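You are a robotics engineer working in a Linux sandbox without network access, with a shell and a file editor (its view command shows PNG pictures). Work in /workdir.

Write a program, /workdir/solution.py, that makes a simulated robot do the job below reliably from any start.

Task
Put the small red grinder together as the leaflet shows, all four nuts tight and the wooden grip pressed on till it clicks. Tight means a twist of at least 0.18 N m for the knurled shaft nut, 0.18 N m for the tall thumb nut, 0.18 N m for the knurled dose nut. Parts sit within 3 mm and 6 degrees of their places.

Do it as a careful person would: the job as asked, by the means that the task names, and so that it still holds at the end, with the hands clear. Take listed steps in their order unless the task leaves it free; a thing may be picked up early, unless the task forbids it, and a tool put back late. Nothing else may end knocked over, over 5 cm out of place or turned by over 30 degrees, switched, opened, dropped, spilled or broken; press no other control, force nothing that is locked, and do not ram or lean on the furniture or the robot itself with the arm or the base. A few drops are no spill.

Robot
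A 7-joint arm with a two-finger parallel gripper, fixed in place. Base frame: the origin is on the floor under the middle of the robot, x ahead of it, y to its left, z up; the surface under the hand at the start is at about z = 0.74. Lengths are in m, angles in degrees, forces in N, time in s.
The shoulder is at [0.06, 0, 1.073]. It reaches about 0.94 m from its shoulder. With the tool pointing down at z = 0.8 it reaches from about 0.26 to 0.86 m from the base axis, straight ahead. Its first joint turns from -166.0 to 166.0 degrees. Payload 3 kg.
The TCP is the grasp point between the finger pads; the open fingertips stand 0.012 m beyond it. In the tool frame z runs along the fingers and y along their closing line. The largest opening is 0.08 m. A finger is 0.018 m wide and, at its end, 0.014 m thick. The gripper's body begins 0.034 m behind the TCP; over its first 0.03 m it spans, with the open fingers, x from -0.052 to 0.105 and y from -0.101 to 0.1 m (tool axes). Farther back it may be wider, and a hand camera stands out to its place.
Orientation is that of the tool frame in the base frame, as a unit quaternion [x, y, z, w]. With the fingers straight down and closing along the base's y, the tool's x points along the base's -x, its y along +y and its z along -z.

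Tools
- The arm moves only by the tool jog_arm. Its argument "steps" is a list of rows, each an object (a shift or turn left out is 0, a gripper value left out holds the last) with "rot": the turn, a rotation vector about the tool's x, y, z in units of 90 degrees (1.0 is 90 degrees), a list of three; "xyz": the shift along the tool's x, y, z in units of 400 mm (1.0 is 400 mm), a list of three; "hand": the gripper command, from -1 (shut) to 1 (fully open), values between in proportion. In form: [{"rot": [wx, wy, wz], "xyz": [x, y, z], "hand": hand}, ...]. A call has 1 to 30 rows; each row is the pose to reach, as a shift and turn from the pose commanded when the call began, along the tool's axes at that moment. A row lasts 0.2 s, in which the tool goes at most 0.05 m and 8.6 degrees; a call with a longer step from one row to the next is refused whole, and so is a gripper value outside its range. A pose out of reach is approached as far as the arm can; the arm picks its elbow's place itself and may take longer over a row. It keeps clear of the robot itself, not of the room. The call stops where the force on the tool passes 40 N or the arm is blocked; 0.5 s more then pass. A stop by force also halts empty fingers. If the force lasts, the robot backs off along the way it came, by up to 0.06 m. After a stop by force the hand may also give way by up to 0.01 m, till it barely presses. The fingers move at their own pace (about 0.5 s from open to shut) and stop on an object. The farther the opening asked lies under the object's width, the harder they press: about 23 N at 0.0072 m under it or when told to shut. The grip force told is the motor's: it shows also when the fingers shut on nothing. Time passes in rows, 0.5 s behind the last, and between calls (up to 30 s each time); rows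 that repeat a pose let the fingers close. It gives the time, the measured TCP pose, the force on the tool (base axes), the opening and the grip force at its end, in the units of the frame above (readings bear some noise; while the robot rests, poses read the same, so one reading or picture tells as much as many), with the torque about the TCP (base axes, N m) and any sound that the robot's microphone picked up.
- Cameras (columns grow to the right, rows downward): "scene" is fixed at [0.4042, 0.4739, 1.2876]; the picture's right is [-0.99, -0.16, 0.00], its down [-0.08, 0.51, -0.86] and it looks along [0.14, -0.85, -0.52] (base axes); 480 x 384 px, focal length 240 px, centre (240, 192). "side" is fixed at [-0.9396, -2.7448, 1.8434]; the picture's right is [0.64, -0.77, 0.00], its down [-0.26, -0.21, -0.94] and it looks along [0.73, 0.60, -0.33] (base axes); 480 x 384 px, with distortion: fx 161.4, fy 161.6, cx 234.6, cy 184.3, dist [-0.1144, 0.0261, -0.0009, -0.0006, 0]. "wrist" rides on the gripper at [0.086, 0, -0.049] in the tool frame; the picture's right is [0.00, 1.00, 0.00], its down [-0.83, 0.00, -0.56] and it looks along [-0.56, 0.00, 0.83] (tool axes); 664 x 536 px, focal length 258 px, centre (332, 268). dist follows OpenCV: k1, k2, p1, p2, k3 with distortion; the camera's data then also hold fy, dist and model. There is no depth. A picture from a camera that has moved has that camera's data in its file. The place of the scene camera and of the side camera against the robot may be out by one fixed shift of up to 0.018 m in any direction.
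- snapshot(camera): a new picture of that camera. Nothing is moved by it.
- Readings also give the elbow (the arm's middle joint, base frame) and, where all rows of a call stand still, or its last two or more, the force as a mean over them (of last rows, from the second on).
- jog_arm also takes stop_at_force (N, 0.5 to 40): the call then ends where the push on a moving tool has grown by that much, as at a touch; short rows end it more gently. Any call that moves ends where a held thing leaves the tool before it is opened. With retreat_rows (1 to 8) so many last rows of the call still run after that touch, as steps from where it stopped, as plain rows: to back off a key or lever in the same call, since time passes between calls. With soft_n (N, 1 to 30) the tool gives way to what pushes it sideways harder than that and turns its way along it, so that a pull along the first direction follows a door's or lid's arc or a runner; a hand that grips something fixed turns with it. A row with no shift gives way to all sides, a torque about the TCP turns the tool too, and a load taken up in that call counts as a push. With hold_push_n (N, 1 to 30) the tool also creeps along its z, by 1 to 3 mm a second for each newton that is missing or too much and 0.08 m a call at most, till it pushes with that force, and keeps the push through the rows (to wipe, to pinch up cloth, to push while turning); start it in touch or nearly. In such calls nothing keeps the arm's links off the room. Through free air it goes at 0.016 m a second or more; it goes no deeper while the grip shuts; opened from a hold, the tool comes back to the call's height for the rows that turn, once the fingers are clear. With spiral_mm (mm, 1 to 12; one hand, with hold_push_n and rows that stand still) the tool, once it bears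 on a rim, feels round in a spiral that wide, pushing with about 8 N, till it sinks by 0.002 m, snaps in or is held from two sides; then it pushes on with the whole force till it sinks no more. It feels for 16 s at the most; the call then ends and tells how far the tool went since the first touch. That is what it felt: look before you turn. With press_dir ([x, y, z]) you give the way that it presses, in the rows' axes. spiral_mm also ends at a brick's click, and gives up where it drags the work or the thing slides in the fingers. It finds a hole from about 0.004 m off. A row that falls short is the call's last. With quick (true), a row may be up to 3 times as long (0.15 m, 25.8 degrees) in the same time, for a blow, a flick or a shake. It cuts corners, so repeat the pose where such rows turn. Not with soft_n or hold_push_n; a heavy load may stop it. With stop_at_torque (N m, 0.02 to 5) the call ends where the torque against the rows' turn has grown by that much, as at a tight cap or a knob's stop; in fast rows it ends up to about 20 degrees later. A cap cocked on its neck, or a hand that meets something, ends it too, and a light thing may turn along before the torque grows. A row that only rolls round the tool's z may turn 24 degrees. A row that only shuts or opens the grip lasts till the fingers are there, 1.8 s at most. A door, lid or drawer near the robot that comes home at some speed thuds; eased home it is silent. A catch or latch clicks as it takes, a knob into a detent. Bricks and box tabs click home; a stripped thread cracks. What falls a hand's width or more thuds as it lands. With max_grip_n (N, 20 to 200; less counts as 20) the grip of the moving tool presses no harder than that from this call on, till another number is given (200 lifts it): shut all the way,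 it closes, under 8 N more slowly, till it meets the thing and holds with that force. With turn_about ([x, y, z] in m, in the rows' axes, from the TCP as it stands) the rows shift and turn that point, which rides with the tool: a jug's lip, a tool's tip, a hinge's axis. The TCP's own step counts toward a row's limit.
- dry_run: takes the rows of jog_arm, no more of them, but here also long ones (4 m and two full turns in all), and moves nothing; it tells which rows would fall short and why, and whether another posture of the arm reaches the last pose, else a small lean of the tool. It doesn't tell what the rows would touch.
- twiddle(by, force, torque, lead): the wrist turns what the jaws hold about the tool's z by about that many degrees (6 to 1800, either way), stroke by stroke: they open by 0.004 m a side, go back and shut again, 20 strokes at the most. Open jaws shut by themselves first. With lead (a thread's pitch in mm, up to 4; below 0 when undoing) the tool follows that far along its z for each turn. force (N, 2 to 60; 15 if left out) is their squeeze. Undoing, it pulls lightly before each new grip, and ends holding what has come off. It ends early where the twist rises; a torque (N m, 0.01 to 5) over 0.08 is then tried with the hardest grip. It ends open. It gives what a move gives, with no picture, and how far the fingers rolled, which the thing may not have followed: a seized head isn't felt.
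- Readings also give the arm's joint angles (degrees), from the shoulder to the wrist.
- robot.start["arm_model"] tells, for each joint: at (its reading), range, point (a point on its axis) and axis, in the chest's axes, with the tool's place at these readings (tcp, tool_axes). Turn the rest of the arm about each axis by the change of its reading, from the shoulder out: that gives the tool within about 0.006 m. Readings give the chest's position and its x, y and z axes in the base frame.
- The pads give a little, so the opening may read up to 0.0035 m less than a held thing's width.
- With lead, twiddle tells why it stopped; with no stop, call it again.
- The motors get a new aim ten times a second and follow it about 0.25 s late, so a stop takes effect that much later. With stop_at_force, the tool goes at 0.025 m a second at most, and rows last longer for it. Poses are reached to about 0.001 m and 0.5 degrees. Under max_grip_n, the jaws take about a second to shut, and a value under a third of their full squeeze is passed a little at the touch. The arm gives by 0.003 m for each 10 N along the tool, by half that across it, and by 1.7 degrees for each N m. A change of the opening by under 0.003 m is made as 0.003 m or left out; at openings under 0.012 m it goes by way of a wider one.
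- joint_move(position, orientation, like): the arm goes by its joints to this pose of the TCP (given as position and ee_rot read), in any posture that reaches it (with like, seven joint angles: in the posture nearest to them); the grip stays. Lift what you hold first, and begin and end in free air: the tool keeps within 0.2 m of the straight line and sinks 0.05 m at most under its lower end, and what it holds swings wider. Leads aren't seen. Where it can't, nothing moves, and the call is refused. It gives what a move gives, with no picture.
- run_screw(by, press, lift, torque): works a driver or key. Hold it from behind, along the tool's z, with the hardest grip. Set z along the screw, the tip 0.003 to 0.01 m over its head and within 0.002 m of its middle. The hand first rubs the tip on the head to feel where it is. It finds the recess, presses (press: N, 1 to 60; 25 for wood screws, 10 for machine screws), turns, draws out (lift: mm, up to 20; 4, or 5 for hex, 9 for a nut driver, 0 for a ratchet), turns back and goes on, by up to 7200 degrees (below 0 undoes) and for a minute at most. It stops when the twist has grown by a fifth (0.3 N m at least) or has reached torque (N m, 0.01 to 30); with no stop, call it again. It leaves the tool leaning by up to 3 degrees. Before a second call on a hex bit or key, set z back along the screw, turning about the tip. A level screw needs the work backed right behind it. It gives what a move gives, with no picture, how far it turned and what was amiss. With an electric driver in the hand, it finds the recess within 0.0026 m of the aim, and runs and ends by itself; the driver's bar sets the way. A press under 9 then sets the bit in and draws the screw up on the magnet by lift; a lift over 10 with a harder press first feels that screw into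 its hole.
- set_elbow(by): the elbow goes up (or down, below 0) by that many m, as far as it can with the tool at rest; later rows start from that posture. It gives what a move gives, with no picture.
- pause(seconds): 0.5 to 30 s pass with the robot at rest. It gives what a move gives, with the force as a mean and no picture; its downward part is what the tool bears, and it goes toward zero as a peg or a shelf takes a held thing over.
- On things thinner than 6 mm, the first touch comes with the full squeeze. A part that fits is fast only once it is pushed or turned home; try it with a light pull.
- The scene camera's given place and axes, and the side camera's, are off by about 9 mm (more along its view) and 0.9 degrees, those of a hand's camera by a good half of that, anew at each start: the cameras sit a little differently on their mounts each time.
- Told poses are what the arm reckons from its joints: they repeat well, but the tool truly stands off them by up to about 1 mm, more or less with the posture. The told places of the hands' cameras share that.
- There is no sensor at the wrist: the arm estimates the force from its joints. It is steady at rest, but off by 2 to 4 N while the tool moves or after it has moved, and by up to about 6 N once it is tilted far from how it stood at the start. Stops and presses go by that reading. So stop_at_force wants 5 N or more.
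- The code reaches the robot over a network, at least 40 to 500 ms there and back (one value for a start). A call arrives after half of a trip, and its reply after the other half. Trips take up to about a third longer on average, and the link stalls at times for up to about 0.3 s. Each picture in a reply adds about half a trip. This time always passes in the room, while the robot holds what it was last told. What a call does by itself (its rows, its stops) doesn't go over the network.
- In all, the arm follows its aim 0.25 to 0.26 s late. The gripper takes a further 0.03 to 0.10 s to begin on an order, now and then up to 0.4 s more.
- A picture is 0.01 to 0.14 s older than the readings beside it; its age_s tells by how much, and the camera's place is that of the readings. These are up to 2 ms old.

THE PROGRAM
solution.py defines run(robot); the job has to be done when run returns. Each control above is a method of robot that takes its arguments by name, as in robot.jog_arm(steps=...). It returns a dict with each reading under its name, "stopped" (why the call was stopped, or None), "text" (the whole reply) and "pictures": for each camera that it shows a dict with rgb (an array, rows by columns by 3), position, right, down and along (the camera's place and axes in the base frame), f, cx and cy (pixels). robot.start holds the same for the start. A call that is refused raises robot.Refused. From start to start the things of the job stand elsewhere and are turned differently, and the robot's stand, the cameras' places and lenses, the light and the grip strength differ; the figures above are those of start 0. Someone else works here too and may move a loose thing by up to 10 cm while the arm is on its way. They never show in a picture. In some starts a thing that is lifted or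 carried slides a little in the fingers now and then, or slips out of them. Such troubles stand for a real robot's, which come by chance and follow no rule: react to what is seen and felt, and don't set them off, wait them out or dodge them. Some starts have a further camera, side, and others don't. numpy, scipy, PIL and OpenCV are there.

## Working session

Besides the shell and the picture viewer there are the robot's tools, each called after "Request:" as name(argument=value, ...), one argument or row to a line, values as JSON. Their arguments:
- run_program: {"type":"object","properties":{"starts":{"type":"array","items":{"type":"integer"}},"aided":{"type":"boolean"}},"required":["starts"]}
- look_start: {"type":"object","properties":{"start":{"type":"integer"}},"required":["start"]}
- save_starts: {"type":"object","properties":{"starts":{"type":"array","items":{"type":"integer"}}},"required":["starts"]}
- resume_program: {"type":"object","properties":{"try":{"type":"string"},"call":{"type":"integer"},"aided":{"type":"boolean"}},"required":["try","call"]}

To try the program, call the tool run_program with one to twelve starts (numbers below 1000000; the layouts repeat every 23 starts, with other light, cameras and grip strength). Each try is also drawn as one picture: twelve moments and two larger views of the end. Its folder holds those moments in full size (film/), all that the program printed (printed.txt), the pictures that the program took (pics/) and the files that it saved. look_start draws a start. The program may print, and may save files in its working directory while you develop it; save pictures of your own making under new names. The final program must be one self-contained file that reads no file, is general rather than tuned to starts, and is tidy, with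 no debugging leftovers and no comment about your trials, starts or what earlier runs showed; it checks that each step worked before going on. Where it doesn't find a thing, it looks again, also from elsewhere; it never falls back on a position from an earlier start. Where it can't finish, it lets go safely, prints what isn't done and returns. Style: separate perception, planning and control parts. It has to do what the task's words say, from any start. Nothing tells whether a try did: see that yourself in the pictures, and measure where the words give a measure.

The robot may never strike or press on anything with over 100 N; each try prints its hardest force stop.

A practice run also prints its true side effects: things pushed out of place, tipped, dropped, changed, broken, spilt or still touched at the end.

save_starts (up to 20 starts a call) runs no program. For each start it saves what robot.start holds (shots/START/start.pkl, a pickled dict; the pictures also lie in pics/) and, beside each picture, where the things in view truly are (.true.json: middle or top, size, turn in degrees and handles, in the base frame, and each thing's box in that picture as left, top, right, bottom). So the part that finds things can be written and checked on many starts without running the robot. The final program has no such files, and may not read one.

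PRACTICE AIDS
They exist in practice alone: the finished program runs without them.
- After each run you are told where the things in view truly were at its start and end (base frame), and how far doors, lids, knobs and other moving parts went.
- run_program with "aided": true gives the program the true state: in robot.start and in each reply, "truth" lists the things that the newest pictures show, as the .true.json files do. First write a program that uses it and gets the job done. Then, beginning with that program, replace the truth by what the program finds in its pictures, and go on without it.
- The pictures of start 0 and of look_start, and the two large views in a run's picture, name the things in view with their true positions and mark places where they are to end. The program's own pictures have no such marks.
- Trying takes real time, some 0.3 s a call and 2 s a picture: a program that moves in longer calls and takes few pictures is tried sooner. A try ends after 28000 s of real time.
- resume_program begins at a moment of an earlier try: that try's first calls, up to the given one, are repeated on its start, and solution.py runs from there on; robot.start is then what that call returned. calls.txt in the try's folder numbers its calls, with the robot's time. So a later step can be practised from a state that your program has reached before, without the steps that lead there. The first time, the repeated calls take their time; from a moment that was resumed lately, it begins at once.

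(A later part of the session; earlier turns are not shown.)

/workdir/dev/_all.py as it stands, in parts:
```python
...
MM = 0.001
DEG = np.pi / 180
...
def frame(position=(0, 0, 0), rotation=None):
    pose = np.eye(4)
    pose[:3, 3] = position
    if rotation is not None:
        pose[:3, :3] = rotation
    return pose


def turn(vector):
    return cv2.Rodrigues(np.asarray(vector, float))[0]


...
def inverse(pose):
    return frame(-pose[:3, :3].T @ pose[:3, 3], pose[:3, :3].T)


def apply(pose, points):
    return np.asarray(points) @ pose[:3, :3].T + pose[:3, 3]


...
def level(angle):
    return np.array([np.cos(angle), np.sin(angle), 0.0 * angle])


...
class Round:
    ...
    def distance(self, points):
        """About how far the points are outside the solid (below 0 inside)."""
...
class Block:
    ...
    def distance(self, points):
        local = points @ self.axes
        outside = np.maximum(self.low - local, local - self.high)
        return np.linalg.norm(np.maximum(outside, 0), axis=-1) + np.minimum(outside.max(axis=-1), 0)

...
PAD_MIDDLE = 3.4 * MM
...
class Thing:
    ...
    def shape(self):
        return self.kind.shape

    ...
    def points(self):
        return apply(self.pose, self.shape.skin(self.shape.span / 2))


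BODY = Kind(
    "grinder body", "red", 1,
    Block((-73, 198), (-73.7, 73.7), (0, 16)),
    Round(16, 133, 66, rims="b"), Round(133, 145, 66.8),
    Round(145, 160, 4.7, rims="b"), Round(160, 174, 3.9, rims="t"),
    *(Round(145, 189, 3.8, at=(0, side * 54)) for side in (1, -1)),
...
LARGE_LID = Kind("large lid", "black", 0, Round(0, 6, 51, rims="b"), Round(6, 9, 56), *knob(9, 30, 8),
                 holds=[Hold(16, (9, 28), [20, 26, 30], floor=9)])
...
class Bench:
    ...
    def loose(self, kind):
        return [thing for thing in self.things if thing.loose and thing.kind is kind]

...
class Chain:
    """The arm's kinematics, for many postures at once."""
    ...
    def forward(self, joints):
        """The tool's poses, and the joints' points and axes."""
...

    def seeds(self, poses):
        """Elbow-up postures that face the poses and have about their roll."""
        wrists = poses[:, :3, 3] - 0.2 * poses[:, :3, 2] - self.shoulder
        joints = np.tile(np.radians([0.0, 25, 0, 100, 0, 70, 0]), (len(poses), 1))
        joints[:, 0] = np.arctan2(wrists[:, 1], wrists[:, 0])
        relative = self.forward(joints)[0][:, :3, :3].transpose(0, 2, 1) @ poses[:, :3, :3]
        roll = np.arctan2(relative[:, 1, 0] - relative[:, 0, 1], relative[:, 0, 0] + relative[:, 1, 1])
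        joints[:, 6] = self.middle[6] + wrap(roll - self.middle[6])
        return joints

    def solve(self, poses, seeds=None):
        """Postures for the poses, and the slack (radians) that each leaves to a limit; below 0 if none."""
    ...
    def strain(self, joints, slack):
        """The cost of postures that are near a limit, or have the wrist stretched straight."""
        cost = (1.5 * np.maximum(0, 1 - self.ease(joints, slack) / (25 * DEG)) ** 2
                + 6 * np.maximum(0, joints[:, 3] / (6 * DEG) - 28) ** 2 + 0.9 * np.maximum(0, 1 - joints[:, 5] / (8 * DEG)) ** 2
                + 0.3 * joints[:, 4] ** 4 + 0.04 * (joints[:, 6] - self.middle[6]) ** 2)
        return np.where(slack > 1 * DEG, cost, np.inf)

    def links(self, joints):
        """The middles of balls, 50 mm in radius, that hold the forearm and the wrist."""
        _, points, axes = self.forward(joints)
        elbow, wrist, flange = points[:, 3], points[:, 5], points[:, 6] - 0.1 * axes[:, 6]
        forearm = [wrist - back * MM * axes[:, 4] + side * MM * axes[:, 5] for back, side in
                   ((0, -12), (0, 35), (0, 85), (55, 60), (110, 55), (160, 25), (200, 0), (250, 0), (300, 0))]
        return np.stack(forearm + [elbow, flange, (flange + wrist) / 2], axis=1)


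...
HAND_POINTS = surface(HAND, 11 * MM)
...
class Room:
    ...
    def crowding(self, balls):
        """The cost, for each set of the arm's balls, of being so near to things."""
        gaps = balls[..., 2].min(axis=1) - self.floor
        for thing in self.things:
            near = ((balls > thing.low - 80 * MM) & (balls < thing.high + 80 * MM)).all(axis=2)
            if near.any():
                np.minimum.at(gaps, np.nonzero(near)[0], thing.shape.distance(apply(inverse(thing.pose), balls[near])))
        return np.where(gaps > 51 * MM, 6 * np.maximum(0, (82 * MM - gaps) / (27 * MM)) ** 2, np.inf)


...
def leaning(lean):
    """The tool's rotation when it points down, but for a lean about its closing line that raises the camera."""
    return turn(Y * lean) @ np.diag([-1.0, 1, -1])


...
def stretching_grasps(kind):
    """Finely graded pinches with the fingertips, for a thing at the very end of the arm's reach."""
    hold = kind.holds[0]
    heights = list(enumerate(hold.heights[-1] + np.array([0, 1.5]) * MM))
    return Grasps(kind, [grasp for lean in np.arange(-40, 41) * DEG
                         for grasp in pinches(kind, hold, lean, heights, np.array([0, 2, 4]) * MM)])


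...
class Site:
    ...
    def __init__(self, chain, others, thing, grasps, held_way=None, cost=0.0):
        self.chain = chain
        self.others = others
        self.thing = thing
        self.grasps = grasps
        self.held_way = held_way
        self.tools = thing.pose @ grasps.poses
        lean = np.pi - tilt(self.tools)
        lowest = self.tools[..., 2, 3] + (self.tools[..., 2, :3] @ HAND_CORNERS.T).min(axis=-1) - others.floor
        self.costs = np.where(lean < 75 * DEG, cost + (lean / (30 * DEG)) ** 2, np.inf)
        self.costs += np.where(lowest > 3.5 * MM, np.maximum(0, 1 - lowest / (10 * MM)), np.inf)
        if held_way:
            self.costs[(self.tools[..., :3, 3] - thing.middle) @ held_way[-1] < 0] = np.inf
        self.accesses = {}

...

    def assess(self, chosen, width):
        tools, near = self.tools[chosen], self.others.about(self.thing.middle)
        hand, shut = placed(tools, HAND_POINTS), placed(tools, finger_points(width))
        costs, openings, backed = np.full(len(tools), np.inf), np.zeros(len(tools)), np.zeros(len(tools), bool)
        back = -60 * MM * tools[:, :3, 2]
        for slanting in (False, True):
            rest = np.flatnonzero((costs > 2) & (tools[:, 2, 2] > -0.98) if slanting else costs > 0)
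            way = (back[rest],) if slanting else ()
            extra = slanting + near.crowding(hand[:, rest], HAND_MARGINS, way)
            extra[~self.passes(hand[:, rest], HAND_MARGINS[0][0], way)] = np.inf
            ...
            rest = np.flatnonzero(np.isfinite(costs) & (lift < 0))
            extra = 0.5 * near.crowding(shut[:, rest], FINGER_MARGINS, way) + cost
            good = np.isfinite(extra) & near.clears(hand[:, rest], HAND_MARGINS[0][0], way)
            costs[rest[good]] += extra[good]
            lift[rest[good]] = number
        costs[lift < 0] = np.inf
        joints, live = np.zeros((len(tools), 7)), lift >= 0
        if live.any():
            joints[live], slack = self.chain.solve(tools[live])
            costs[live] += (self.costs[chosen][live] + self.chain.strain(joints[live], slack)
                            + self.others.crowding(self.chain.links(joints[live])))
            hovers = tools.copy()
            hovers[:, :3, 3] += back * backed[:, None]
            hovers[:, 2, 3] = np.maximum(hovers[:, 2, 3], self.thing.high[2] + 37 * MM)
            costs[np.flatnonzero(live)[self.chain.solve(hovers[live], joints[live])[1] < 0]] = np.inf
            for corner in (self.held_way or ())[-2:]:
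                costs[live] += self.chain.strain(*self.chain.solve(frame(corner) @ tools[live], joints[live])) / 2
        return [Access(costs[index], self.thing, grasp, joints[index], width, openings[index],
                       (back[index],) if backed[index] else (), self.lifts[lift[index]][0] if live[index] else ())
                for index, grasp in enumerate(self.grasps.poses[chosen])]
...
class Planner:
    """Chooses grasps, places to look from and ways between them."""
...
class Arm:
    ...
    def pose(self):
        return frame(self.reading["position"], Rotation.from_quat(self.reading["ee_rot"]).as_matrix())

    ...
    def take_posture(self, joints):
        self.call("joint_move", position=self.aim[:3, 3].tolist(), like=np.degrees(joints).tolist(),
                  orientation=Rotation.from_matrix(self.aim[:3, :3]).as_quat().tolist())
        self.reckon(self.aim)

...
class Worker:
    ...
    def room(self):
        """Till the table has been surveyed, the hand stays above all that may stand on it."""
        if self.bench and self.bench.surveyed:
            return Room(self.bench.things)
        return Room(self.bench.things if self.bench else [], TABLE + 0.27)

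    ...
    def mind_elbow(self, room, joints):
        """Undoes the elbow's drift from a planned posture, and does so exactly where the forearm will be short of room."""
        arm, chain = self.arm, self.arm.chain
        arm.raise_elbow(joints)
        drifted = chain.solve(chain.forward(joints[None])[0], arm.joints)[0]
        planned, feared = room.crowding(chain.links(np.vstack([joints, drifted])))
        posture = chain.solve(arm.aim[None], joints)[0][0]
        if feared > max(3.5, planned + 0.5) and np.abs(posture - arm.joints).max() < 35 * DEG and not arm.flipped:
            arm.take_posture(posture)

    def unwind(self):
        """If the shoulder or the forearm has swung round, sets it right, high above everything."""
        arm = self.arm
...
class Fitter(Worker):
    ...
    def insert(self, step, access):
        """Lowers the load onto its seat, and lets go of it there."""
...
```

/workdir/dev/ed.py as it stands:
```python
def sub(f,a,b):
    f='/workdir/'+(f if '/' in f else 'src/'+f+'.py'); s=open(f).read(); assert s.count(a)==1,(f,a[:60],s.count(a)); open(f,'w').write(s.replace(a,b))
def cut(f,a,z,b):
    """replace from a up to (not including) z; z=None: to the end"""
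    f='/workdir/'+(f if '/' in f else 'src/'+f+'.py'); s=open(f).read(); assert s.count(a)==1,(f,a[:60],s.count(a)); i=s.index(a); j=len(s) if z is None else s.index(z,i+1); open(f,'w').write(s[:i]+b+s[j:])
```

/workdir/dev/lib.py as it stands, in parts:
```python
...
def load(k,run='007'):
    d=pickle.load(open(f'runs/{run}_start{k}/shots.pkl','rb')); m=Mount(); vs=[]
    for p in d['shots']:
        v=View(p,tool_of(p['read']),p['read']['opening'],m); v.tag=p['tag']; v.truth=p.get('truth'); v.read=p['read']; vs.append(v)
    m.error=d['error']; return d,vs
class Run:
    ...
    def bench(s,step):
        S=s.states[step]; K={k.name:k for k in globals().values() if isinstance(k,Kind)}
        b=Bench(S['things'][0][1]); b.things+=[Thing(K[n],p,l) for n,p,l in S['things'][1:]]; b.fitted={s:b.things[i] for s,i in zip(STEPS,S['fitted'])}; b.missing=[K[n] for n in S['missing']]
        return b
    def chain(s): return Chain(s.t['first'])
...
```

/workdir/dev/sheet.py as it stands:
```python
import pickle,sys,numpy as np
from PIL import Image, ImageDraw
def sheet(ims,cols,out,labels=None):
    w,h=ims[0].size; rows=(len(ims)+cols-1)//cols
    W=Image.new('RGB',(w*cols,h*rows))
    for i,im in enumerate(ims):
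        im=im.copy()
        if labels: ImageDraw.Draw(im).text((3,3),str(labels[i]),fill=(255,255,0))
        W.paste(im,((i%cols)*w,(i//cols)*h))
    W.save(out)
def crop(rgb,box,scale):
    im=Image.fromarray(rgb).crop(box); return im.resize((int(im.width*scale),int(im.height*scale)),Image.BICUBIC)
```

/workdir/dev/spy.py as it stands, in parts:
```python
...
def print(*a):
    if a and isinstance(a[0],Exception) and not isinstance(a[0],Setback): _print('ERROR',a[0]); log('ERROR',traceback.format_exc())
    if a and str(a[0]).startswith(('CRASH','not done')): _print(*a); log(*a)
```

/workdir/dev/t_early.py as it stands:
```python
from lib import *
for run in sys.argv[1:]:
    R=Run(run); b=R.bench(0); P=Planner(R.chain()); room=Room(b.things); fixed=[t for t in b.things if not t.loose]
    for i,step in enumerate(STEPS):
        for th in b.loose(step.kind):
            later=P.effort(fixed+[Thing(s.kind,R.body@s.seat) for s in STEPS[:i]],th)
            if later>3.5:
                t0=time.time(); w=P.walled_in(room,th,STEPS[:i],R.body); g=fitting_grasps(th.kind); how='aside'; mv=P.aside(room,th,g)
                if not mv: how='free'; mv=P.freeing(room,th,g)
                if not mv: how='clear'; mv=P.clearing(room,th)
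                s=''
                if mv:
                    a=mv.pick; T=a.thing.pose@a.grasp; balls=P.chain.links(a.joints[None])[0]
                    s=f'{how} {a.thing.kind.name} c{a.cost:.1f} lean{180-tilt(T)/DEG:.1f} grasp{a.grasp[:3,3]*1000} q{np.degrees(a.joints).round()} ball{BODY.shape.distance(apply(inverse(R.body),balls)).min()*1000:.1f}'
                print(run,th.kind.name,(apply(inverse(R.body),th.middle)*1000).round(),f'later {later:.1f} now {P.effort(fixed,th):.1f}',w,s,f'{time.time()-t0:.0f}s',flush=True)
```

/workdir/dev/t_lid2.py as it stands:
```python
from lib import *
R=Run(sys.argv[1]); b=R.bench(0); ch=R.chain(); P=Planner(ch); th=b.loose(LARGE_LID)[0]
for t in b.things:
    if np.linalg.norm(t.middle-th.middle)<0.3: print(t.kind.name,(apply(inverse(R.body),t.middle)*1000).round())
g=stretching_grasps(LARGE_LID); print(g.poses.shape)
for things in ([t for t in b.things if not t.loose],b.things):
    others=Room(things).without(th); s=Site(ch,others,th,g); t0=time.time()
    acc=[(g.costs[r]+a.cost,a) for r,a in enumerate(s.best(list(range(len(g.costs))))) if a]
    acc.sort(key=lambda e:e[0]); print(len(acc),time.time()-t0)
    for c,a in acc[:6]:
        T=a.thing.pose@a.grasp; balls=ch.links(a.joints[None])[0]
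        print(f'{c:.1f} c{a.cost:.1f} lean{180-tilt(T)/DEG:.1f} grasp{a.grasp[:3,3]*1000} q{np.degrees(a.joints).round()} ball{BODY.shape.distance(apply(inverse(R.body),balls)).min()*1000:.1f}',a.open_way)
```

```bash
cd /workdir && cat > dev/t_arm.py <<'E'
from lib import *
for run in ['015_start29','026_start37','026_start60','026_start144','018_start98','016_start52']:
    if not os.path.exists(f'runs/{run}/trace.pkl'): continue
    t=pickle.load(open(f'runs/{run}/trace.pkl','rb')); ch=Chain(t['first']); body=t['states'][0]['things'][0][1]
    for n,name,kw,r in t['replies']:
        if not isinstance(r,dict) or name=='snapshot': continue
        j=np.radians(r['joint angles'])[None]; balls=apply(inverse(body),ch.links(j)[0]); d=BODY.shape.distance(balls)
        if d.min()<0.060:
            T,p,a=ch.forward(j); err=T[0,:3,3]-r['position']; W=frame(p[0,5]-err,np.c_[a[0,4],a[0,5],np.cross(a[0,4],a[0,5])])
            st=apply(inverse(W)@body,np.array([[0,54,189],[0,-54,189],[0,0,174]])*MM)*1000
            print(run,n,name[:5],f'ball{d.argmin()} {d.min()*1000:.1f}',*[f'{s.round()} r{np.hypot(s[0],s[2]):.1f}' for s in st[:2]],'q6',r['joint angles'][5],'LEANT' if 'leant' in r['text'] else '')
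E
python3 dev/t_arm.py | sed 's/  */ /g'
```

```text
015_start29 67 jog_a ball2 50.0 [-11. -12. -55.] r56.5 [ -5. 96. -51.] r51.1 q6 56.4 LEANT
015_start29 68 jog_a ball2 50.4 [-11. -11. -55.] r56.3 [ -5. 96. -51.] r51.0 q6 56.3 LEANT
015_start29 69 pause ball2 50.4 [-11. -11. -55.] r56.3 [ -5. 96. -51.] r51.0 q6 56.3 LEANT
026_start37 95 jog_a ball2 53.0 [ -7. -47. -51.] r52.0 [-12. 61. -48.] r49.5 q6 61.4 LEANT
026_start37 96 jog_a ball2 53.0 [ -7. -47. -52.] r52.2 [-13. 61. -48.] r49.7 q6 61.5 LEANT
026_start37 115 jog_a ball1 52.6 [ -6. -48. -50.] r50.7 [-12. 60. -48.] r49.6 q6 60.4 LEANT
026_start37 116 jog_a ball1 52.6 [ -6. -49. -50.] r50.7 [-12. 59. -48.] r49.6 q6 60.4 
026_start37 135 jog_a ball2 52.6 [ -9. -48. -51.] r52.1 [-14. 60. -48.] r49.9 q6 62.3 LEANT
026_start37 136 jog_a ball2 53.0 [ -8. -47. -51.] r51.8 [-14. 60. -48.] r49.8 q6 61.8 LEANT
026_start37 137 pause ball2 53.0 [ -8. -47. -51.] r51.8 [-14. 60. -48.] r49.8 q6 61.8 LEANT
026_start60 90 jog_a ball2 53.1 [-10. -45. -49.] r49.9 [-15. 63. -48.] r50.3 q6 62.1 LEANT
026_start60 91 jog_a ball2 53.1 [-10. -45. -49.] r49.9 [-15. 63. -48.] r50.3 q6 62.1 LEANT
026_start60 92 jog_a ball2 53.1 [ -8. -45. -50.] r50.2 [-13. 62. -49.] r50.2 q6 60.5 LEANT
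026_start60 111 jog_a ball2 52.9 [-10. -46. -49.] r50.4 [-14. 62. -49.] r50.7 q6 61.9 
026_start60 112 jog_a ball2 52.5 [-10. -46. -49.] r50.4 [-14. 62. -49.] r50.7 q6 61.8 LEANT
026_start60 113 pause ball2 52.5 [-10. -46. -49.] r50.4 [-14. 62. -49.] r50.7 q6 61.8 LEANT
026_start144 103 jog_a ball1 51.3 [-33. -87. -63.] r70.7 [-24. 19. -47.] r52.5 q6 58.2 
026_start144 104 jog_a ball1 52.1 [-34. -87. -63.] r71.3 [-25. 20. -47.] r53.3 q6 59.0 
026_start144 105 pause ball1 52.1 [-34. -87. -63.] r71.2 [-25. 20. -47.] r53.2 q6 59.0 
018_start98 110 jog_a ball0 54.1 [-12. -18. -55.] r56.7 [-10. 90. -56.] r57.2 q6 55.9 
018_start98 111 jog_a ball0 54.2 [-12. -18. -55.] r56.3 [-10. 90. -56.] r56.7 q6 55.8 
018_start98 112 pause ball0 54.2 [-12. -18. -55.] r56.3 [ -9. 90. -56.] r56.7 q6 55.8 Traceback (most recent call last):
  File "/workdir/dev/t_arm.py", line 4, in <module>
    t=pickle.load(open(f'runs/{run}/trace.pkl','rb')); ch=Chain(t['first']); body=t['states'][0]['things'][0][1]
                                                                                  ~~~~~~~~~~~^^^
KeyError: 0
```

```bash
cd /workdir && python3 - <<'E'
import sys; sys.path.insert(0,'dev')
from ed import *
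sub('e_chain','''        forearm = [wrist - back * MM * axes[:, 4] + side * MM * axes[:, 5] for back, side in
                   ((0, -12), (0, 35), (0, 85), (55, 60), (110, 55), (160, 25), (200, 0), (250, 0), (300, 0))]''',
'''        forearm = [wrist - back * MM * axes[:, 4] + side * MM * axes[:, 5] for back, side in
                   ((0, -12), (0, 18), (0, 44), (0, 66), (0, 88), (28, 68), (55, 60), (110, 55), (160, 25),
                    (200, 0), (250, 0), (300, 0))]''')
E
cat > dev/t_lid.py <<'E'
from lib import *
R=Run(sys.argv[1]); b=R.bench(0); ch=R.chain(); P=Planner(ch); th=b.loose(LARGE_LID)[0]
fixed=[t for t in b.things if not t.loose]
for sw in (-75,-60,-45,-30,0,30,60):
 out=[]
 for h in (26,30):
  for lean in (5,7,8,9,10,12,15):
   yaws=np.arange(0,360,10.); rot=leaning(lean*DEG)
   tools=np.array([frame(th.pose[:3,3],R.body[:3,:3]@turn(Z*y*DEG))@frame(h*MM*Z-PAD_MIDDLE*rot[:,2],rot) for y in yaws])
   q,sl=ch.solve(tools); q,sl=ch.solve(tools,q+np.radians([0,0,sw,0,-sw,0,0]))
   for y,T,j,s in zip(yaws,tools,q,sl):
    if s<DEG: continue
    pts=apply(T,HAND_POINTS); d=min(t.shape.distance(apply(inverse(t.pose),pts)).min() for t in fixed)
    g=BODY.shape.distance(apply(inverse(R.body),ch.links(j[None])[0]))
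    if d>5*MM: out.append((d*1000,h,lean,y,s/DEG,g.min()*1000,g.argmin(),np.degrees(j).round()))
 out.sort(key=lambda o:-o[5]); print('swing',sw)
 for o in out[:1]+[o for o in out if o[2]%5==0][:1]: print('  gap %.1f h%d lean%d yaw%d slack%.1f ball%.1f'%o[:6],*o[6:])
E
python3 dev/t_lid.py 025_start14; python3 dev/t_lid.py 022_start121
```

```text
swing -75
  gap 12.7 h30 lean9 yaw0 slack5.5 ball53.0 2 [  61.   94.  -73.   34.   80.   69. -198.]
  gap 10.9 h30 lean10 yaw0 slack6.1 ball50.2 1 [  63.   93.  -72.   38.   81.   68. -200.]
swing -60
  gap 11.2 h30 lean9 yaw10 slack1.2 ball54.7 0 [  58.   89.  -58.   33.   66.   66. -208.]
  gap 10.9 h30 lean10 yaw0 slack9.5 ball50.3 2 [  61.   88.  -58.   39.   66.   63. -199.]
swing -45
  gap 11.2 h30 lean9 yaw10 slack2.8 ball53.7 2 [  55.   85.  -43.   34.   50.   62. -206.]
  gap 10.9 h30 lean10 yaw0 slack11.6 ball48.4 2 [  57.   83.  -43.   40.   50.   59. -197.]
swing -30
  gap 11.2 h30 lean9 yaw10 slack5.4 ball52.2 2 [  51.   81.  -28.   36.   34.   59. -204.]
  gap 10.0 h30 lean10 yaw10 slack4.0 ball49.7 2 [  52.   79.  -28.   40.   35.   56. -205.]
swing 0
  gap 12.4 h30 lean8 yaw10 slack2.6 ball49.3 0 [  41.   82.    1.   31.    2.   60. -195.]
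  gap 10.0 h30 lean10 yaw10 slack13.0 ball43.1 0 [  40.   76.    1.   42.    2.   52. -196.]
swing 30
  gap 14.0 h30 lean8 yaw0 slack2.9 ball42.0 4 [  32.   84.   29.   31.  -32.   61. -178.]
  gap 10.6 h30 lean10 yaw20 slack10.2 ball38.0 0 [  29.   81.   30.   38.  -29.   57. -198.]
swing 60
  gap 10.6 h30 lean10 yaw20 slack7.3 ball37.6 4 [  22.   89.   59.   35.  -61.   64. -193.]
  gap 10.6 h30 lean10 yaw20 slack7.3 ball37.6 4 [  22.   89.   59.   35.  -61.   64. -193.]
swing -75
  gap 18.7 h30 lean5 yaw0 slack7.4 ball57.7 6 [  23.   92.  -73.   42.   80.   73. -198.]
  gap 18.7 h30 lean5 yaw0 slack7.4 ball57.7 6 [  23.   92.  -73.   42.   80.   73. -198.]
swing -60
  gap 18.8 h30 lean5 yaw10 slack1.9 ball62.1 0 [  21.   86.  -58.   43.   65.   68. -207.]
  gap 18.8 h30 lean5 yaw10 slack1.9 ball62.1 0 [  21.   86.  -58.   43.   65.   68. -207.]
swing -45
  gap 18.7 h30 lean5 yaw0 slack14.6 ball60.8 0 [  17.   81.  -43.   44.   48.   63. -194.]
  gap 18.7 h30 lean5 yaw0 slack14.6 ball60.8 0 [  17.   81.  -43.   44.   48.   63. -194.]
swing -30
  gap 21.1 h30 lean5 yaw350 slack17.2 ball58.8 5 [  12.   77.  -29.   45.   32.   59. -180.]
  gap 21.1 h30 lean5 yaw350 slack17.2 ball58.8 5 [  12.   77.  -29.   45.   32.   59. -180.]
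swing 0
  gap 10.4 h30 lean5 yaw310 slack12.2 ball54.9 5 [   0.   76.   -1.   40.   -3.   61. -128.]
  gap 10.4 h30 lean5 yaw310 slack12.2 ball54.9 5 [   0.   76.   -1.   40.   -3.   61. -128.]
swing 30
  gap 15.2 h30 lean5 yaw20 slack16.4 ball52.5 4 [ -14.   77.   29.   44.  -31.   59. -192.]
  gap 15.2 h30 lean5 yaw20 slack16.4 ball52.5 4 [ -14.   77.   29.   44.  -31.   59. -192.]
swing 60
  gap 15.2 h30 lean5 yaw20 slack12.7 ball53.3 4 [ -23.   86.   59.   42.  -63.   68. -186.]
  gap 15.2 h30 lean5 yaw20 slack12.7 ball53.3 4 [ -23.   86.   59.   42.  -63.   68. -186.]
```

```bash
cd /workdir && python3 - <<'E'
import sys; sys.path.insert(0,'dev')
from ed import *
sub('f_plan','''    def assess(self, chosen, width):
''','''    def postures(self, tools):
        """The arm's postures for the tool's poses, and their costs. The elbow swings aside if the forearm needs room."""
        joints, slack = self.chain.solve(tools)
        crowding = self.others.crowding(self.chain.links(joints))
        costs, tight = self.chain.strain(joints, slack) + crowding, np.flatnonzero((crowding > 5) & (slack > 0))
        for seeds in joints[tight] + np.radians([[[0, 0, swing, 0, -swing, 0, 0]] for swing in (45, -45)]) if len(tight) else ():
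            swung, slack = self.chain.solve(tools[tight], seeds)
            cost = 1 + self.chain.strain(swung, slack) + self.others.crowding(self.chain.links(swung))
            better = cost < costs[tight]
            joints[tight[better]], costs[tight[better]] = swung[better], cost[better]
        return joints, costs

    def assess(self, chosen, width):
''')
sub('f_plan','''            joints[live], slack = self.chain.solve(tools[live])
            costs[live] += (self.costs[chosen][live] + self.chain.strain(joints[live], slack)
                            + self.others.crowding(self.chain.links(joints[live])))
''','''            joints[live], strain = self.postures(tools[live])
            costs[live] += self.costs[chosen][live] + strain
''')
sub('f_plan','np.where(gaps > 51 * MM,','np.where(gaps > 53 * MM,')
sub('h_hand','''        posture = chain.solve(arm.aim[None], joints)[0][0]
        if feared > max(3.5, planned + 0.5) and np.abs(posture - arm.joints).max() < 35 * DEG and not arm.flipped:
            arm.take_posture(posture)
''','''        posture = chain.solve(arm.aim[None], joints)[0][0]
        stages = 1 + int(np.abs(posture - arm.joints).max() / (30 * DEG))
        if feared > max(3.5, planned + 0.5) and stages <= 3 and not arm.flipped:
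            for stage in np.linspace(arm.joints, posture, stages + 1)[1:]:
                arm.take_posture(chain.solve(arm.aim[None], stage)[0][0])
''')
E
python3 dev/t_early.py 025_start14 & python3 dev/t_early.py 018_start98; wait; python3 dev/t_lid2.py 025_start14 | tail -14
```

```text
025_start14 large lid [-143.   19.   14.] later 12.0 now 12.0 True clear hopper c0.0 lean0.3 grasp[-53.4   0.   91.4] q[ 56.  52.  -0.  75.  -0.  53. -34.] ball145.3 133s
grinder body [63.  2. 95.]
easel [-325. -120.  131.]
large lid [-143.   19.   14.]
hopper [ -88. -136.   50.]
small lid [  9. 201.  15.]
ring stand [ -30. -200.    8.]
burr carrier [  81. -141.    8.]
thumb nut [  37. -221.   13.]
(464, 36, 4, 4)
3 20.528817653656006
11.5 c9.9 lean7.8 grasp[-1.59  -1.895 34.867] q[  55.   85.  -44.   33.   49.   63. -199.] ball54.1 ()
11.6 c9.6 lean6.8 grasp[-2.837 -3.382 34.875] q[  53.   87.  -44.   30.   48.   66. -198.] ball55.5 ()
11.8 c9.8 lean7.8 grasp[-2.875 -3.427 34.867] q[  56.   84.  -43.   37.   49.   62. -201.] ball53.7 ()
0 22.863445281982422
```

```bash
cd /workdir && python3 - <<'E'
import sys; sys.path.insert(0,'dev')
from ed import *
sub('f_plan','for lean in np.arange(-40, 41) * DEG\n','for lean in np.arange(0, 40, 0.75) * DEG\n')
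sub('f_plan','for swing in (45, -45)','for swing in (55, -55)')
sub('f_plan','''        self.costs = np.where(lean < 75 * DEG, cost''','''        self.costs = np.where((lean < 75 * DEG) & chain.spans(self.tools), cost''')
sub('e_chain','''    def seeds(self, poses):''','''    def spans(self, poses):
        """Whether the arm is long enough for each of the tool's poses."""
        wrist = apply(inverse(self.tool), self.points[5])
        x, y, z = np.einsum("...ij,...i->j...", poses[..., :3, :3], self.shoulder - poses[..., :3, 3])
        length = np.linalg.norm(self.points[[1, 5]] - self.points[3], axis=1).sum()
        return np.hypot(np.hypot(x, y) - np.hypot(*wrist[:2]), z - wrist[2]) < length + MM

    def seeds(self, poses):''')
E
python3 - <<'E'
import sys; sys.path.insert(0,'dev')
from lib import *
R=Run('025_start14'); ch=R.chain(); print(apply(inverse(ch.tool), ch.points[5]),np.linalg.norm(ch.points[[1, 5]] - ch.points[3], axis=1))
rng=np.random.default_rng(0); P=np.array([frame(ch.shoulder+np.r_[rng.uniform(.7,.92)*level(rng.uniform(-1,1))[:2],-.3],turn(np.r_[rng.normal(0,.3,2),0])@turn(Z*rng.uniform(0,7))@leaning(0)) for _ in range(3000)])
s=ch.solve(P)[1]>=0; k=ch.spans(P); print((s&k).sum(),(s&~k).sum(),(~s&k).sum(),(~s&~k).sum())
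E
python3 dev/t_early.py 025_start14 & python3 dev/t_lid2.py 025_start14 | tail -n +9; wait
```

```text
[ 0.088  0.006 -0.207] [0.327 0.393]
1167 0 116 1717
(308, 36, 4, 4)
7 6.383394479751587
11.4 c10.0 lean7.3 grasp[-2.856 -3.404 33.371] q[  57.   88.  -53.   32.   59.   66. -201.] ball54.3 ()
11.4 c10.5 lean8.0 grasp[-1.599 -1.906 33.365] q[  57.   88.  -53.   33.   59.   65. -201.] ball53.3 ()
11.5 c9.9 lean8.0 grasp[-1.599 -1.906 34.865] q[  57.   88.  -53.   33.   59.   65. -201.] ball54.5 ()
11.5 c9.4 lean7.3 grasp[-2.856 -3.404 34.871] q[  57.   88.  -53.   33.   59.   66. -201.] ball55.5 ()
11.6 c10.3 lean8.8 grasp[-0.342 -0.407 34.858] q[  58.   87.  -53.   34.   60.   64. -201.] ball53.4 ()
12.1 c10.4 lean8.8 grasp[-1.627 -1.94  34.858] q[  59.   86.  -53.   37.   60.   63. -203.] ball53.1 ()
0 5.886326551437378
025_start14 large lid [-143.   19.   14.] later 12.0 now 12.0 True clear hopper c0.0 lean0.3 grasp[-53.4   0.   91.4] q[ 56.  52.  -0.  75.  -0.  53. -34.] ball145.3 44s
```

```bash
cd /workdir && ls && ls runs | tail -5 && wc -l src/*.py
```

```text
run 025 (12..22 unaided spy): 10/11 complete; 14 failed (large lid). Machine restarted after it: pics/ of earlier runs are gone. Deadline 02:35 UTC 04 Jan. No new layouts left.
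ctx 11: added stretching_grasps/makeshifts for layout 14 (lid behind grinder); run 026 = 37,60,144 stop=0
dev
pics
runs
shots
solution.py
src
start0
v
025_start21
025_start22
026_start144
026_start37
026_start60
   257 src/a_geometry.py
   287 src/b_kit.py
   223 src/c_view.py
   268 src/d_find.py
   149 src/d_gone.py
   210 src/d_know.py
    91 src/e_chain.py
   633 src/f_plan.py
   132 src/g_arm.py
   312 src/h_hand.py
   226 src/i_job.py
  2788 total
```

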